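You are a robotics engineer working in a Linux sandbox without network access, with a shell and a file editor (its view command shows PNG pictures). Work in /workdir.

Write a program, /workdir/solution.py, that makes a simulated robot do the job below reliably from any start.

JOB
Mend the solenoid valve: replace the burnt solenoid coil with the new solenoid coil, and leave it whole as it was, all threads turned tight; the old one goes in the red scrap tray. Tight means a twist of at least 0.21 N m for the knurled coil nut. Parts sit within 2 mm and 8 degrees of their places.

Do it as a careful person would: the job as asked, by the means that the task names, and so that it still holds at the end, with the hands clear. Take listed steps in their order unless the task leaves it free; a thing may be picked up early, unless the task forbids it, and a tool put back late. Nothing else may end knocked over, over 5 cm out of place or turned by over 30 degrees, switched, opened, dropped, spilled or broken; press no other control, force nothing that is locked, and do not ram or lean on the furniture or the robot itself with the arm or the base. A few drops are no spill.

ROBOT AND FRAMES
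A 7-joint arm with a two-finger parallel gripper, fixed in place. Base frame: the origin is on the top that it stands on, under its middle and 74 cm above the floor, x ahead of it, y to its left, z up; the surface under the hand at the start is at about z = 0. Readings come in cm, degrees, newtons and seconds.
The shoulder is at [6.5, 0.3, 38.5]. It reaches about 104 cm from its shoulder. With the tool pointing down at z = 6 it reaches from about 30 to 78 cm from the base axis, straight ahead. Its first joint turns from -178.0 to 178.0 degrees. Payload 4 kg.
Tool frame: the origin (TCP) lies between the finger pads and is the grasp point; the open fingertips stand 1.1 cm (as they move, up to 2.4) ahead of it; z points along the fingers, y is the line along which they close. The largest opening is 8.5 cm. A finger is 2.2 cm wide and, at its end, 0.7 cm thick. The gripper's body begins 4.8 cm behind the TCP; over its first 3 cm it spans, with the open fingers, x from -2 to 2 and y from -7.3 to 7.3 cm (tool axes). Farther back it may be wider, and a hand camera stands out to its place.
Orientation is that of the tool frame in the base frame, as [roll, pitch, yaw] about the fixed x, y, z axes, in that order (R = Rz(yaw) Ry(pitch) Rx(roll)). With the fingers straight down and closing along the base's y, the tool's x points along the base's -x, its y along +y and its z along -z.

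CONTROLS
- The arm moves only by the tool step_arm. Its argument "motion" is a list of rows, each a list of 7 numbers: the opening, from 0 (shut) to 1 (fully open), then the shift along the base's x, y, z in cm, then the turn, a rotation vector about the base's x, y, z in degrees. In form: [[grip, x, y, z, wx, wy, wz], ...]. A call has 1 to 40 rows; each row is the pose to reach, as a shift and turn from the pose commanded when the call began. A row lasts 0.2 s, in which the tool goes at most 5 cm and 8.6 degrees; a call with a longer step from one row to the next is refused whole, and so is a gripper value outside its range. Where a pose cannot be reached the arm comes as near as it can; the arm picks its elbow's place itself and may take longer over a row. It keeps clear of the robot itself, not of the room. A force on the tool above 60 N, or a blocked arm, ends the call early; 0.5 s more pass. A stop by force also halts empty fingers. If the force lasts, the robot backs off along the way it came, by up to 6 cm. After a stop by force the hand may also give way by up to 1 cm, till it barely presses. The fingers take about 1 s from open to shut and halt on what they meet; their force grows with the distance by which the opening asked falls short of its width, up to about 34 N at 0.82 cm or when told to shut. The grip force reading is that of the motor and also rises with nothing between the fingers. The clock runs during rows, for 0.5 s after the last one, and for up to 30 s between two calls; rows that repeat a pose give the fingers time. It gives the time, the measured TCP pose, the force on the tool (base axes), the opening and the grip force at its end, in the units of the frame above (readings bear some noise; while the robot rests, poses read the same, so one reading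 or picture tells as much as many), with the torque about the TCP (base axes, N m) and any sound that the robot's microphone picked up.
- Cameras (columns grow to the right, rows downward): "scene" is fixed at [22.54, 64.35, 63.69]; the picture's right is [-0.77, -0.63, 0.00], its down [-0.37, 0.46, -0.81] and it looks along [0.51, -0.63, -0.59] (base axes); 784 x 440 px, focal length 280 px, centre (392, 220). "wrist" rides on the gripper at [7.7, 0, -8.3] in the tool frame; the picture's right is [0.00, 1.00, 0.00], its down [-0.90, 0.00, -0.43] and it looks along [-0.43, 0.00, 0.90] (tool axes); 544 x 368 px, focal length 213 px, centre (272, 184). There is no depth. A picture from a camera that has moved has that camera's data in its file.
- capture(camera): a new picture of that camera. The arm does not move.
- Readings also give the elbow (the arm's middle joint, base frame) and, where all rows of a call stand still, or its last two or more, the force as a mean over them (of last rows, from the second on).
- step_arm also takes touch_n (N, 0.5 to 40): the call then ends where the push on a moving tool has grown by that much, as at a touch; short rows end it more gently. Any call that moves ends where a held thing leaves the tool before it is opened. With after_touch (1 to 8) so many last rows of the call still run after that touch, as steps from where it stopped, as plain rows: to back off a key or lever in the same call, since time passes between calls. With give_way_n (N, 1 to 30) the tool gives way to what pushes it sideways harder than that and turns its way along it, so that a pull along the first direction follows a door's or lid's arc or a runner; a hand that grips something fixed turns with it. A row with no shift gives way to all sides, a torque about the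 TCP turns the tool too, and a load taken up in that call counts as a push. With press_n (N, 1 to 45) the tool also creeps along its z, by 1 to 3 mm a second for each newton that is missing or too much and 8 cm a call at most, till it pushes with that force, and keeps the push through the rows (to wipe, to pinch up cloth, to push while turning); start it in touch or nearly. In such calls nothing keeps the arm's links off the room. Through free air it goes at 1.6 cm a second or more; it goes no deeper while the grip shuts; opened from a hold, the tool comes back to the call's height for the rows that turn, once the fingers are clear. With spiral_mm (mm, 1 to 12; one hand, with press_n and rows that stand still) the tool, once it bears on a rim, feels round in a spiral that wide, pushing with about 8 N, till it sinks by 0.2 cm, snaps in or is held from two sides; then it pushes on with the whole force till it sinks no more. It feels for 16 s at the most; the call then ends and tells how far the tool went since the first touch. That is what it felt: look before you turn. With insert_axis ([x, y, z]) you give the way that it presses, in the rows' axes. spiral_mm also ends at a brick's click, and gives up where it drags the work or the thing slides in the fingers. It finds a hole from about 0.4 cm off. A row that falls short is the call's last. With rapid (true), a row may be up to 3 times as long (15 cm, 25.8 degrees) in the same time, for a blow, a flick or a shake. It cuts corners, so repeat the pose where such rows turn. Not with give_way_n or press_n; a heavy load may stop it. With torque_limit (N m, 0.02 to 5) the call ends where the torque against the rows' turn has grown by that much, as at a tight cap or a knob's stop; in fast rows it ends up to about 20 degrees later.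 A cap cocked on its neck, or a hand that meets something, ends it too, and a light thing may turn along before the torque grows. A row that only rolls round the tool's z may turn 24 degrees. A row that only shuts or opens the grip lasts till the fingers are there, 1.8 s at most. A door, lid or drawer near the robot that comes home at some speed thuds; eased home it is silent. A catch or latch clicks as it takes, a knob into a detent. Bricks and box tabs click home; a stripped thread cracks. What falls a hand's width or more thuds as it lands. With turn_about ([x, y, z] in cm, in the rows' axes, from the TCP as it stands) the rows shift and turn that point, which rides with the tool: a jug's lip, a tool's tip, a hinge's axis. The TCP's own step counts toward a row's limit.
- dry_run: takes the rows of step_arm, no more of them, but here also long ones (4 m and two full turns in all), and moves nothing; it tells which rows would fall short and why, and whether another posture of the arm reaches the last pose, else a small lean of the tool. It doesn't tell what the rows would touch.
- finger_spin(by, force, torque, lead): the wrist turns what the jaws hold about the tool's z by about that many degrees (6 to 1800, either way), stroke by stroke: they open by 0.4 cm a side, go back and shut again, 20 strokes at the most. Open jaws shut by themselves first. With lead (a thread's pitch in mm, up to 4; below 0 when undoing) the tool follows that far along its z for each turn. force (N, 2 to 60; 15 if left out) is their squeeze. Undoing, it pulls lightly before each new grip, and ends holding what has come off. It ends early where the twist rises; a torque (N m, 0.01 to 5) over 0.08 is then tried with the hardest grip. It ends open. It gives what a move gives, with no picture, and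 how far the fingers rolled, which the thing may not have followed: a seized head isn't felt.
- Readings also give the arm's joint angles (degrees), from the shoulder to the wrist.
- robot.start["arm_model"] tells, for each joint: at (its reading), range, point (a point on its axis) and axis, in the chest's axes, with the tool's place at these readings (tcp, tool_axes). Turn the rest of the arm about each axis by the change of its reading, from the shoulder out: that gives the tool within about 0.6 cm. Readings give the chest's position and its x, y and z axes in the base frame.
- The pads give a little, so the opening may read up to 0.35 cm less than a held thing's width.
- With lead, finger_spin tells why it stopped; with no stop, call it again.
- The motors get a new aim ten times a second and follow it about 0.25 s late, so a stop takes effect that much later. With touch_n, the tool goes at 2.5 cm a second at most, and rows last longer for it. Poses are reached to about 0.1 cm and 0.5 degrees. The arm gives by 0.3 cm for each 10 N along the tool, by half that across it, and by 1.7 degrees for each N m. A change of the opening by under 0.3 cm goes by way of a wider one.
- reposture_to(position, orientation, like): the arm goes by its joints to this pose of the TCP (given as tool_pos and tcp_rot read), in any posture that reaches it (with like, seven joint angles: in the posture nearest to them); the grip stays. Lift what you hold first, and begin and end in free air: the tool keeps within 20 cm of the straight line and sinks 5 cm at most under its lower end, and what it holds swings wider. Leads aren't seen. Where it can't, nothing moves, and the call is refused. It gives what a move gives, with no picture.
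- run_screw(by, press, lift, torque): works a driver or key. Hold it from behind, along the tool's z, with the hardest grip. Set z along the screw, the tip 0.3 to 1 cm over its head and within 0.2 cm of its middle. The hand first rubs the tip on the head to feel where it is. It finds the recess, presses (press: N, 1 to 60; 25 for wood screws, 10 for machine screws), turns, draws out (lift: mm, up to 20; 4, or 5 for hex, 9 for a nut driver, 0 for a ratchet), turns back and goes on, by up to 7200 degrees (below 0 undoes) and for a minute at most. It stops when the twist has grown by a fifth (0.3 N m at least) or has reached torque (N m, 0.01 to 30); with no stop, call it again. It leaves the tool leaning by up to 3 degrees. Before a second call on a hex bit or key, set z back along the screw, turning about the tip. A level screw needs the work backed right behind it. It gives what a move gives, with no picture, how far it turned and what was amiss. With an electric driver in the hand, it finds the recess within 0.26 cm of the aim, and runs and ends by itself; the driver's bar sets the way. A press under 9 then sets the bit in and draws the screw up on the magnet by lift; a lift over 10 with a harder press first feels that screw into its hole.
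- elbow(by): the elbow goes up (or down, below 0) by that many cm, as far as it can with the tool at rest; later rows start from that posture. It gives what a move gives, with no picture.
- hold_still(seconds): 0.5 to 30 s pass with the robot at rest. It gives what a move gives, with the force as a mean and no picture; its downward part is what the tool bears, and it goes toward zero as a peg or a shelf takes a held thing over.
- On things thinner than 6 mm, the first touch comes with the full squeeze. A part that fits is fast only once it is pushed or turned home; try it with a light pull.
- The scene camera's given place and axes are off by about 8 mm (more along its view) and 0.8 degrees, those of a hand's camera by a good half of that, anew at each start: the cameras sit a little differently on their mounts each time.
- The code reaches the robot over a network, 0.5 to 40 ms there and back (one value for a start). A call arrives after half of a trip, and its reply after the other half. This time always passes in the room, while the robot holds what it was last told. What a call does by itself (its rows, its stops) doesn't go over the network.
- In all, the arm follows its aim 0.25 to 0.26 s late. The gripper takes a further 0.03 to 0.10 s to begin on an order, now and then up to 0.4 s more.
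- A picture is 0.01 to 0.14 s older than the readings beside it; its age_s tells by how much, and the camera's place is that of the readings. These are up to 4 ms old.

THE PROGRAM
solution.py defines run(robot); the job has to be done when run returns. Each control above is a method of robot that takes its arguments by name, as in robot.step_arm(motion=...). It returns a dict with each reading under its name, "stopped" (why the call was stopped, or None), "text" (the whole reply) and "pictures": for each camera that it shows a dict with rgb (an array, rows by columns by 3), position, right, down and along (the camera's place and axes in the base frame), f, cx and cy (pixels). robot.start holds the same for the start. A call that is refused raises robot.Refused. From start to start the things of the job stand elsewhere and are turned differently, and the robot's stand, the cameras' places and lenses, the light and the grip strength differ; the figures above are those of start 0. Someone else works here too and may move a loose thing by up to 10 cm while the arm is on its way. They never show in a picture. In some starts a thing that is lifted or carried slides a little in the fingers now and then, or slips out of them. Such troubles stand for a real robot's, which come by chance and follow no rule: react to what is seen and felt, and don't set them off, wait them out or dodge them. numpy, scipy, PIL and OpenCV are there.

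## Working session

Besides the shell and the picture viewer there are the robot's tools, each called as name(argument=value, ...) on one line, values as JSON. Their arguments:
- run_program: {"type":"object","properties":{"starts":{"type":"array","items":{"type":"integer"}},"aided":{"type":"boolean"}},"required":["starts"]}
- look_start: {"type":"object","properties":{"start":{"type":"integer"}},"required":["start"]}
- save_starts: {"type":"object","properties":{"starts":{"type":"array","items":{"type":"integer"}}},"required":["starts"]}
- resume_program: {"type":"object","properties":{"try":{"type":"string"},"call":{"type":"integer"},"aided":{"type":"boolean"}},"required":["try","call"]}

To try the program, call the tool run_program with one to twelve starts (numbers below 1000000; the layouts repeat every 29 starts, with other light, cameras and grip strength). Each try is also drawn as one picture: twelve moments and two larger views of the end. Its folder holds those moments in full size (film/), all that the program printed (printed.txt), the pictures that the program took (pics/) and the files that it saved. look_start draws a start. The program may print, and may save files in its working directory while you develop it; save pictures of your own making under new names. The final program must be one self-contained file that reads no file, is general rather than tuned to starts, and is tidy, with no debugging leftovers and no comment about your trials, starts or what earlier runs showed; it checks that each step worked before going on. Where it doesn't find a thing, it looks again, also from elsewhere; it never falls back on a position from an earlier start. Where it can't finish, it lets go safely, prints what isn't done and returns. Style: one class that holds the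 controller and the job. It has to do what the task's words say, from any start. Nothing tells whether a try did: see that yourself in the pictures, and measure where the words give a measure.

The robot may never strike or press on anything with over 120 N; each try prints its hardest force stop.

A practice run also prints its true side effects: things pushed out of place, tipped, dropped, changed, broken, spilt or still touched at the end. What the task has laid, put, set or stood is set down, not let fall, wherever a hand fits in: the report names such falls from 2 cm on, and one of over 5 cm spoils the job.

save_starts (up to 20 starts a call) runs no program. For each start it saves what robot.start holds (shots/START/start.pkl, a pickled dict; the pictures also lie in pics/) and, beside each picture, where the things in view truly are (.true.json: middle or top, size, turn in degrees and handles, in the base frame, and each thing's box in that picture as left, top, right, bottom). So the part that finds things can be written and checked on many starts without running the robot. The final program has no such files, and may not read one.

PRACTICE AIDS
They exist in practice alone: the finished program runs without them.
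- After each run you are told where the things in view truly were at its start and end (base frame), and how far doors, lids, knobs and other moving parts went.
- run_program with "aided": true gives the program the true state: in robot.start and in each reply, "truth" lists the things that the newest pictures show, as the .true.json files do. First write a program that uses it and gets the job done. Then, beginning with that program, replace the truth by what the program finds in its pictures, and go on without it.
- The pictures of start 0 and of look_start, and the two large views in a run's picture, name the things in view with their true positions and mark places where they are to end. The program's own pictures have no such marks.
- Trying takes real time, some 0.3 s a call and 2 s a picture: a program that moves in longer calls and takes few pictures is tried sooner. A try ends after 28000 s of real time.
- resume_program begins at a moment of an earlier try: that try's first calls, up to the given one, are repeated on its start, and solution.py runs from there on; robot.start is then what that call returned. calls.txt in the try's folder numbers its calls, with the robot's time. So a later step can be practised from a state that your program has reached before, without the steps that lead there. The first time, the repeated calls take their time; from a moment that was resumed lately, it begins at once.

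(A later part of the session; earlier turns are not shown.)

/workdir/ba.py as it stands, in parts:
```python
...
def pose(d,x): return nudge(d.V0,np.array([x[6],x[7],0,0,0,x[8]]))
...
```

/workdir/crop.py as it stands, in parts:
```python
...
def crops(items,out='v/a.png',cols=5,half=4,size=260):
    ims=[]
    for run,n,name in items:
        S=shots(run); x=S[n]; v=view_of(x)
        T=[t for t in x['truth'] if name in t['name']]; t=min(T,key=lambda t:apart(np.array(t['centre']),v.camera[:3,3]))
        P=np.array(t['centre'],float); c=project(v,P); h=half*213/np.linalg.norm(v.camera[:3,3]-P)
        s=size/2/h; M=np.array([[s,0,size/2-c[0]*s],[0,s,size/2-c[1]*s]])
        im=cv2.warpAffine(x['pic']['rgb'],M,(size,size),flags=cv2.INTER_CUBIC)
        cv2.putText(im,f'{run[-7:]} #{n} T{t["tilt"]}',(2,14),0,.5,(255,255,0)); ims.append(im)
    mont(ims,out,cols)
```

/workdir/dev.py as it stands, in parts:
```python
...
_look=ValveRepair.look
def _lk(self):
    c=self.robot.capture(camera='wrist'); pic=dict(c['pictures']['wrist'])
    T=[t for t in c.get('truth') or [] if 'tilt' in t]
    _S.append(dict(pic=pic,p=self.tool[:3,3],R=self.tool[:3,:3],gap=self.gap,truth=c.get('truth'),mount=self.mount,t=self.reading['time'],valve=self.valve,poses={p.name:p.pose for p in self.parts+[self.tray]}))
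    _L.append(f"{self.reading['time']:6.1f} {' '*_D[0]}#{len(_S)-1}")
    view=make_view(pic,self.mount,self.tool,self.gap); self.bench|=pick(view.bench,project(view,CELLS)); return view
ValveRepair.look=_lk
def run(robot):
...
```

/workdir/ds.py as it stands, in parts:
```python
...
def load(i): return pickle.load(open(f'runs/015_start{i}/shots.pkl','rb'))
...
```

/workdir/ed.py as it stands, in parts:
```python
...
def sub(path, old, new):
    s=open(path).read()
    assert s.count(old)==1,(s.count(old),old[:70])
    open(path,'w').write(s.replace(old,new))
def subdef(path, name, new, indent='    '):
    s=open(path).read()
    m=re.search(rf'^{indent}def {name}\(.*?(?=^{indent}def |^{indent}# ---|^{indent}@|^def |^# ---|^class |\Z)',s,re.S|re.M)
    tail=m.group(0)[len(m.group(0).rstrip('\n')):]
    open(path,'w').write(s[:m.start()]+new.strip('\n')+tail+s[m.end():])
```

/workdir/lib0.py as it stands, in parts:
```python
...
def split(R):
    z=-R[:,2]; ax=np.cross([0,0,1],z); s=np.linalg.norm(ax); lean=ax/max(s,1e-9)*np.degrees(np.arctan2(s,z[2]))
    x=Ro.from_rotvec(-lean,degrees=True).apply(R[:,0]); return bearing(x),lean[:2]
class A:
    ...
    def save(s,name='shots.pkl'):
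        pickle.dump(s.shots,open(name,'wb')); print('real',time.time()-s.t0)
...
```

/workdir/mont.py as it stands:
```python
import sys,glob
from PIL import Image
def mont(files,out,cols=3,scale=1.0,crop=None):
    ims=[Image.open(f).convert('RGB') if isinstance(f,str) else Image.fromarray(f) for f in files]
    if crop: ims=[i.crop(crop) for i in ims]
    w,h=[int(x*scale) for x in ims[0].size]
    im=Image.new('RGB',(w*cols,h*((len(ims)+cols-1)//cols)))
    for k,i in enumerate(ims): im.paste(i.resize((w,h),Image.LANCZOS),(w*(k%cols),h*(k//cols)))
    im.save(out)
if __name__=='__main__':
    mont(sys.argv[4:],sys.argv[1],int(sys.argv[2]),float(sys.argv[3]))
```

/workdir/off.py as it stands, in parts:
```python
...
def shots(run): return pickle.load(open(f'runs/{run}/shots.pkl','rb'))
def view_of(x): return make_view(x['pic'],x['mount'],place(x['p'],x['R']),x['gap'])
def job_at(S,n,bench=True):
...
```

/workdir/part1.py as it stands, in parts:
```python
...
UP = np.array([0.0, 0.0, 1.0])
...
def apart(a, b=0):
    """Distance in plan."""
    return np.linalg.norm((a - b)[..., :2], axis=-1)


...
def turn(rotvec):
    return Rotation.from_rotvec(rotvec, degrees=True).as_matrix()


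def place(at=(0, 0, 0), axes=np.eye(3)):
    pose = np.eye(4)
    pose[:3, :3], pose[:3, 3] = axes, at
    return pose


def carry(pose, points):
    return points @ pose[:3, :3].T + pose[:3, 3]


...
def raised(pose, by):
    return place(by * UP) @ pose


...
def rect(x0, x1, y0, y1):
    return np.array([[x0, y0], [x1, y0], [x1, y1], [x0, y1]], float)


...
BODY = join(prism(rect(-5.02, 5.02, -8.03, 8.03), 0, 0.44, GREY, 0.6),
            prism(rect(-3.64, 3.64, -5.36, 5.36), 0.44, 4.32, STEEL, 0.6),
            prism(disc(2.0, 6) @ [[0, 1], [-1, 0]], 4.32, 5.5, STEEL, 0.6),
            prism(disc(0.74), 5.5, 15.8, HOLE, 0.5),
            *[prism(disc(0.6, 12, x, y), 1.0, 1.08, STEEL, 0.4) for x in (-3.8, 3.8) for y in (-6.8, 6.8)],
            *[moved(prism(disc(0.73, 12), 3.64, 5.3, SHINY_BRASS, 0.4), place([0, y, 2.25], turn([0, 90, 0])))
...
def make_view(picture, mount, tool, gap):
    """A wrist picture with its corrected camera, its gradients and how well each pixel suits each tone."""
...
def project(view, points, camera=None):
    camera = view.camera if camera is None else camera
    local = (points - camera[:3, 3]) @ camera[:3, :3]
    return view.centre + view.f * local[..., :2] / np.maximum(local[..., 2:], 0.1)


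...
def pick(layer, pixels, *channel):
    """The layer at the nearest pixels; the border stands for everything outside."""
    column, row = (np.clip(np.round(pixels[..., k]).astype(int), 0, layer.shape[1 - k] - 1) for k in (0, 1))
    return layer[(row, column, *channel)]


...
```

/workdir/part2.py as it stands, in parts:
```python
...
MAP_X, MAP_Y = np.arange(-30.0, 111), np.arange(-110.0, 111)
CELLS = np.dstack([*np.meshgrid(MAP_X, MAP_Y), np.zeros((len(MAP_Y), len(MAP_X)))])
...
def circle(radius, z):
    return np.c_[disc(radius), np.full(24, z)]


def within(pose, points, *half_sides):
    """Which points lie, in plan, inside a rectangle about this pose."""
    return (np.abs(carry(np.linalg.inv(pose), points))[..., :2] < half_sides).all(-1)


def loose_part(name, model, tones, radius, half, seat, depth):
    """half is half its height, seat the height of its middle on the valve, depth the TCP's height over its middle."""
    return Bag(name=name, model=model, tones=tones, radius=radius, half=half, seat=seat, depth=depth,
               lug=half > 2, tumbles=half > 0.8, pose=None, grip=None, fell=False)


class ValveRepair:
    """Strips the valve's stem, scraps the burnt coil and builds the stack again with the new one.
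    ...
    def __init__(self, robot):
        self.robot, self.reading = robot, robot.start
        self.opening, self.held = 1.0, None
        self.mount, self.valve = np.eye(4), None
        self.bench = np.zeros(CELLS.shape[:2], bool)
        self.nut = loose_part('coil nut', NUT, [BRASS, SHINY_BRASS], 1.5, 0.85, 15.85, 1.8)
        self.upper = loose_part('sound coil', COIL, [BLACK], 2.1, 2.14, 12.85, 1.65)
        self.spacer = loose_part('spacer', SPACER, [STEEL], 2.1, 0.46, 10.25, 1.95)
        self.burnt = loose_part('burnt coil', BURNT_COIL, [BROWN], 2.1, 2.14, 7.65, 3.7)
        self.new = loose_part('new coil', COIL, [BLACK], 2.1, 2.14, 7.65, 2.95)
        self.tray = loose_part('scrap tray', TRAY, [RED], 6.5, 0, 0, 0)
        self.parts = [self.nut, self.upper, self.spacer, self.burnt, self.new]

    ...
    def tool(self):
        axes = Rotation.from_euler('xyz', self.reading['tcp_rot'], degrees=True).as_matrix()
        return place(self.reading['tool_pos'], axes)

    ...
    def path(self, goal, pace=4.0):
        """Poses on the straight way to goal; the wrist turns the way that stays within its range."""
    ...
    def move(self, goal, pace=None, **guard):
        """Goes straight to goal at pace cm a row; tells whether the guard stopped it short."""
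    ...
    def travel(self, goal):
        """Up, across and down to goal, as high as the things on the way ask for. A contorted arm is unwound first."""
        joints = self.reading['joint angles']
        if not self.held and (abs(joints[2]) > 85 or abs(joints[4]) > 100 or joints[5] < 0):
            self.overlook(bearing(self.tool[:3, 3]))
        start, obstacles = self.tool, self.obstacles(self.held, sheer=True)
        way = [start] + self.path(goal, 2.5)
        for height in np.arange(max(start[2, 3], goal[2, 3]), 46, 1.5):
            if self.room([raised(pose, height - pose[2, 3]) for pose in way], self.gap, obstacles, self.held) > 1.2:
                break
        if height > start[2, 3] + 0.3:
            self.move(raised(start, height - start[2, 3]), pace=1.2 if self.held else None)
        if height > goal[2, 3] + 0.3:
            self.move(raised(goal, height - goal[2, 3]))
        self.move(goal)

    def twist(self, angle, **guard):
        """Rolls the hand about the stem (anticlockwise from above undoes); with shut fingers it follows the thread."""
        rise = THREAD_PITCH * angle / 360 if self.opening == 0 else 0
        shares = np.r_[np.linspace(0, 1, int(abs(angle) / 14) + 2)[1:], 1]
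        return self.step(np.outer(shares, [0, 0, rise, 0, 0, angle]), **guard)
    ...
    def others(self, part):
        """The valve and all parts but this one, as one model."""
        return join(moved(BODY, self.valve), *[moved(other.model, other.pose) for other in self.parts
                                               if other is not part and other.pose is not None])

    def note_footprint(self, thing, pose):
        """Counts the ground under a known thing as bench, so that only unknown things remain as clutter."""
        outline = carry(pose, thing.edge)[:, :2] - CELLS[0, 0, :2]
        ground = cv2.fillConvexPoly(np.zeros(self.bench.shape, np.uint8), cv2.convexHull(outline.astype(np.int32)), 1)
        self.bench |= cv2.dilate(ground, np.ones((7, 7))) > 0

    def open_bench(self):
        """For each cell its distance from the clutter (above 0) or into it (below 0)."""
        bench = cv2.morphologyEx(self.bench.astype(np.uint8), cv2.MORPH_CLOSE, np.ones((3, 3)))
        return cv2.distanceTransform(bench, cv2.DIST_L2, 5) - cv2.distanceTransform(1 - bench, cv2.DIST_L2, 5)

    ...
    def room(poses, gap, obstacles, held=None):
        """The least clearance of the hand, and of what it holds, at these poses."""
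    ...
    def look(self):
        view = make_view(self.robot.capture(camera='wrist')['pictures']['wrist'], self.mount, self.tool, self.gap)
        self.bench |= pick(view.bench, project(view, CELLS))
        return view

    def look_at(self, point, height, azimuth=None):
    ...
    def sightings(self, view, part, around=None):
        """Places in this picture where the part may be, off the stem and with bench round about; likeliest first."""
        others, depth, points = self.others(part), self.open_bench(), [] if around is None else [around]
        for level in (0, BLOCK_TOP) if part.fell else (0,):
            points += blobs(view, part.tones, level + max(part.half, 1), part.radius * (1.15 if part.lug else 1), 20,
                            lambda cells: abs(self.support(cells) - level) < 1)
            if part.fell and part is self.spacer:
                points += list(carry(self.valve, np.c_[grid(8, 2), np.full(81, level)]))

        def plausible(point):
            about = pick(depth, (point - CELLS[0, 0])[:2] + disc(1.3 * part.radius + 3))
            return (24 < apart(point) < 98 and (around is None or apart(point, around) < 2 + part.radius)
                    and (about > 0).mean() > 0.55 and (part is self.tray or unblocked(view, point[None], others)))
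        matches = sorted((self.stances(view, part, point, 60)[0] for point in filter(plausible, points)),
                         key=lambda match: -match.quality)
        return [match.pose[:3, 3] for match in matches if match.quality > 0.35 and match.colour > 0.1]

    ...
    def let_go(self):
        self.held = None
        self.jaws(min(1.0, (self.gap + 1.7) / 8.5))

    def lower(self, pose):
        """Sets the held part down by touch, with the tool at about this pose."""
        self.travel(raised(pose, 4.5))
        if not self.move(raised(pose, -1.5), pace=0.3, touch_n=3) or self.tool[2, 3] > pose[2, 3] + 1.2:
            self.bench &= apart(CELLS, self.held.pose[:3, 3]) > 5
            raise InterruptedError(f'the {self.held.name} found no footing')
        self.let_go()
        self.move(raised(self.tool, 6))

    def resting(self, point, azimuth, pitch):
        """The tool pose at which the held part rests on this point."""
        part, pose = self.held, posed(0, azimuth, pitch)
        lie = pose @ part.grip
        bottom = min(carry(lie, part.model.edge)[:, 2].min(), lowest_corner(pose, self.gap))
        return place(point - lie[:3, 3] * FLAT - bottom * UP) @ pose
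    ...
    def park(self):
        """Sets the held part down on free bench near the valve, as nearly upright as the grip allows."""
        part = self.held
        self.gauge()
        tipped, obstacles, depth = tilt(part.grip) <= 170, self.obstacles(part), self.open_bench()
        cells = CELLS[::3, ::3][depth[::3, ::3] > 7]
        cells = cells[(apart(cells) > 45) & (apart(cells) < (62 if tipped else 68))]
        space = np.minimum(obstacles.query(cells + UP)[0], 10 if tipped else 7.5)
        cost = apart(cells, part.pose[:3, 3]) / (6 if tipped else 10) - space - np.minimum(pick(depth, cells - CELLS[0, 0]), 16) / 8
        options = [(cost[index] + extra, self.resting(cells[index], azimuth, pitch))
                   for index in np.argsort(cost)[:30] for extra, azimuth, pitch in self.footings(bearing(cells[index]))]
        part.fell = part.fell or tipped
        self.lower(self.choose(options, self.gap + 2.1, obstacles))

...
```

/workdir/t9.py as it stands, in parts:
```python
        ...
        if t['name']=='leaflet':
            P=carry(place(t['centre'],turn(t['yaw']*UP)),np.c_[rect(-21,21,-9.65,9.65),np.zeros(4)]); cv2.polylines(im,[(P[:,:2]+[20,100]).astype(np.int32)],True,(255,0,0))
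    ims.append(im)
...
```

View /workdir/runs/026_start54/film.png

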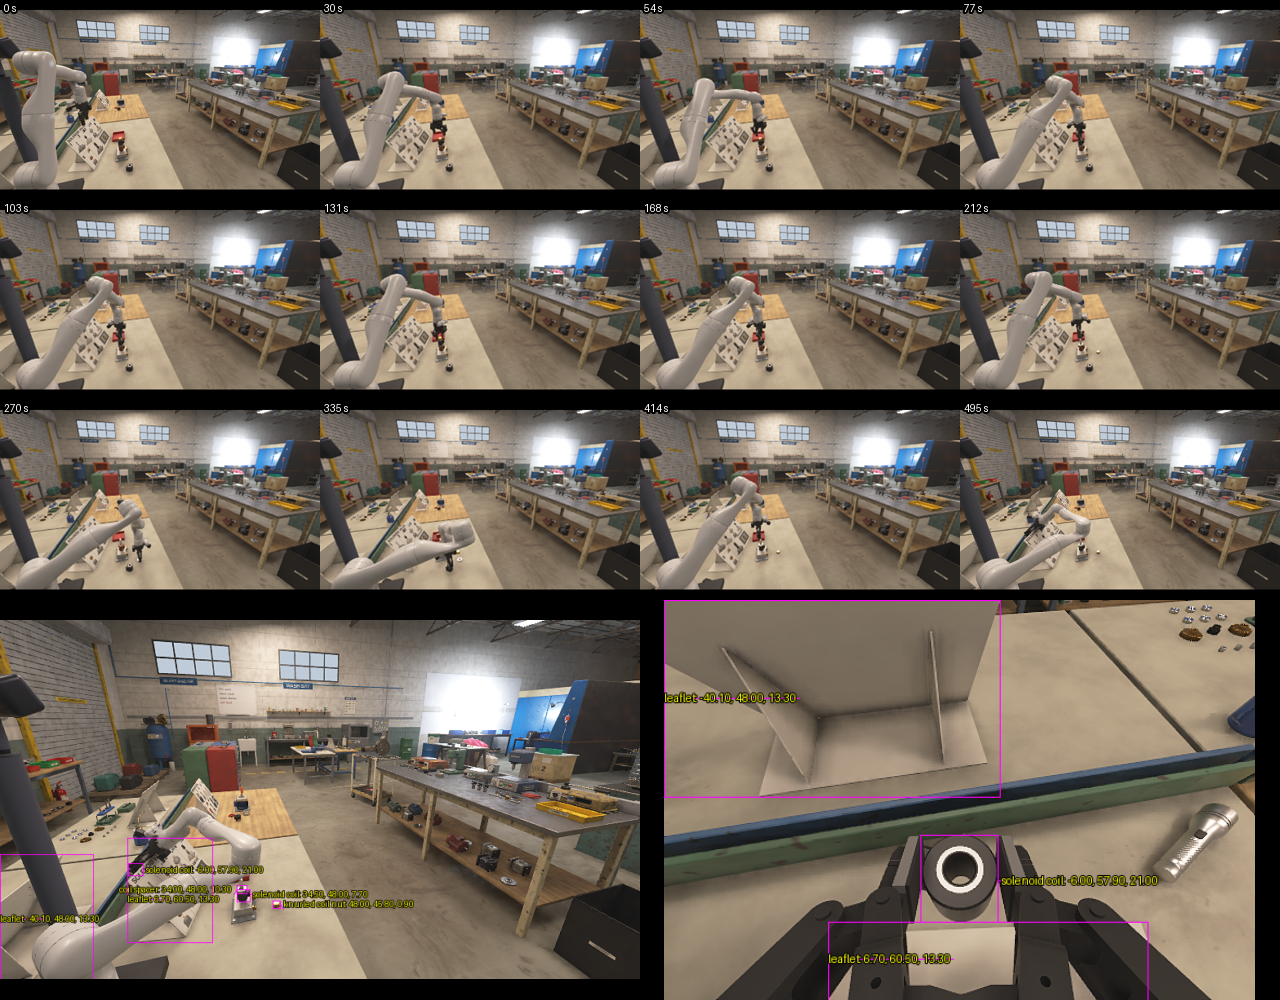

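View /workdir/runs/026_start54/film/11_495s.png

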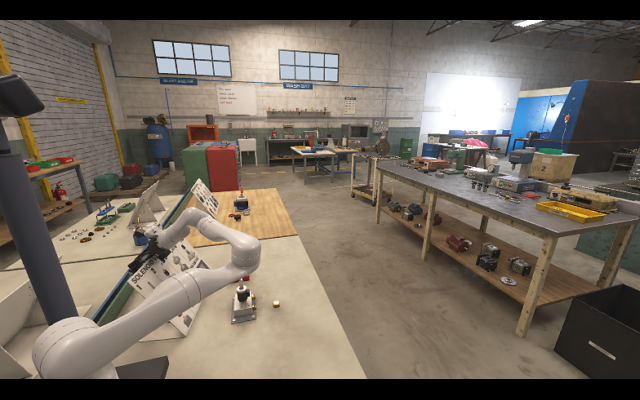

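```bash
cd /workdir && cat off.py; grep -n -e 'slipped' -e 'no longer' runs/026_start54/log.txt | cut -c1-200; grep -n 'stopped' runs/026_start54/calls.txt | head -5; tail -45 runs/026_start54/calls.txt | cut -c1-200 | head -20
```

```text
import pickle, numpy as np
exec(open('part1.py').read()+open('part2.py').read())
np.set_printoptions(precision=2, suppress=True, linewidth=200)
from mont import mont
def shots(run): return pickle.load(open(f'runs/{run}/shots.pkl','rb'))
def view_of(x): return make_view(x['pic'],x['mount'],place(x['p'],x['R']),x['gap'])
def job_at(S,n,bench=True):
    job=ValveRepair(Bag(start=None)); x=S[n]; job.mount=x['mount']; job.valve=x['valve']
    for p in job.parts+[job.tray]:
        p.pose=x['poses'][p.name]
    if bench:
        for y in S[:n+1]:
            v=view_of(y); job.bench|=pick(v.bench,project(v,CELLS))
    job.note_footprint(BODY,job.valve)
    for p in job.parts+[job.tray]:
        if p.pose is not None and p.pose[2,3]<5: job.note_footprint(p.model,p.pose)
    return job,view_of(x)
def show(m): return f'q{m.quality:.2f} c{m.colour:.2f} e{m.evidence:.0f} {m.pose[:3,3]} y{bearing(m.pose[:3,0]):.0f} t{tilt(m.pose):.0f}'
def draw(view, items, size=400, pad=8):
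    P = np.vstack([edges_seen(view, m, pose)[1] for m, pose in items])
    c = (P.min(0) + P.max(0)) / 2; h = (P.max(0) - P.min(0)).max() / 2 + pad
    s = size / (2*h)
    M = np.array([[s, 0, -(c[0]-h) * s], [0, s, -(c[1]-h) * s]])
    im = cv2.warpAffine(view.image.clip(0,255).astype(np.uint8), M, (size,size), flags=cv2.INTER_CUBIC)
    for p in P @ M[:, :2].T + M[:, 2]: cv2.circle(im, tuple(np.round(p).astype(int)), 1, (0, 255, 0), -1)
    return im
71: 196.3 take_off(sound coil) -> !!InterruptedError('the sound coil slipped out of the fingers') 
80: 211.9  park() -> !!InterruptedError('the sound coil slipped out of the fingers') 
84: 211.9   lower([48.03 36.96  3.78]y-0t180) -> !!InterruptedError('the sound coil slipped out of the fingers') [47.65 36.99 21.29]y0t180 F[0.3, -0.3, -0.4] T-0.02 g0.0 34.7 q[46, 44, 9, 79, -7, 58, 
178: 367.1 put_on(spacer) -> !!InterruptedError('the spacer is no longer where it was') 
179: 367.1  fetch(spacer) -> !!InterruptedError('the spacer is no longer where it was') 
185: 369.2   take(spacer) -> !!InterruptedError('the spacer is no longer where it was') [48.04 37.02  0.46]y4t0
251 441.7 s step_arm
252 442.9 s step_arm
253 444.4 s step_arm
254 446.3 s step_arm
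255 446.3 s capture
256 450.5 s step_arm
257 454.4 s step_arm
258 455.6 s step_arm
259 455.6 s capture
260 457.3 s step_arm
261 458.6 s step_arm
262 460.0 s step_arm
263 460.0 s capture
264 461.8 s step_arm
265 463.1 s step_arm
266 464.4 s step_arm
267 464.4 s capture
268 466.2 s step_arm
269 467.3 s step_arm
270 468.6 s step_arm
```

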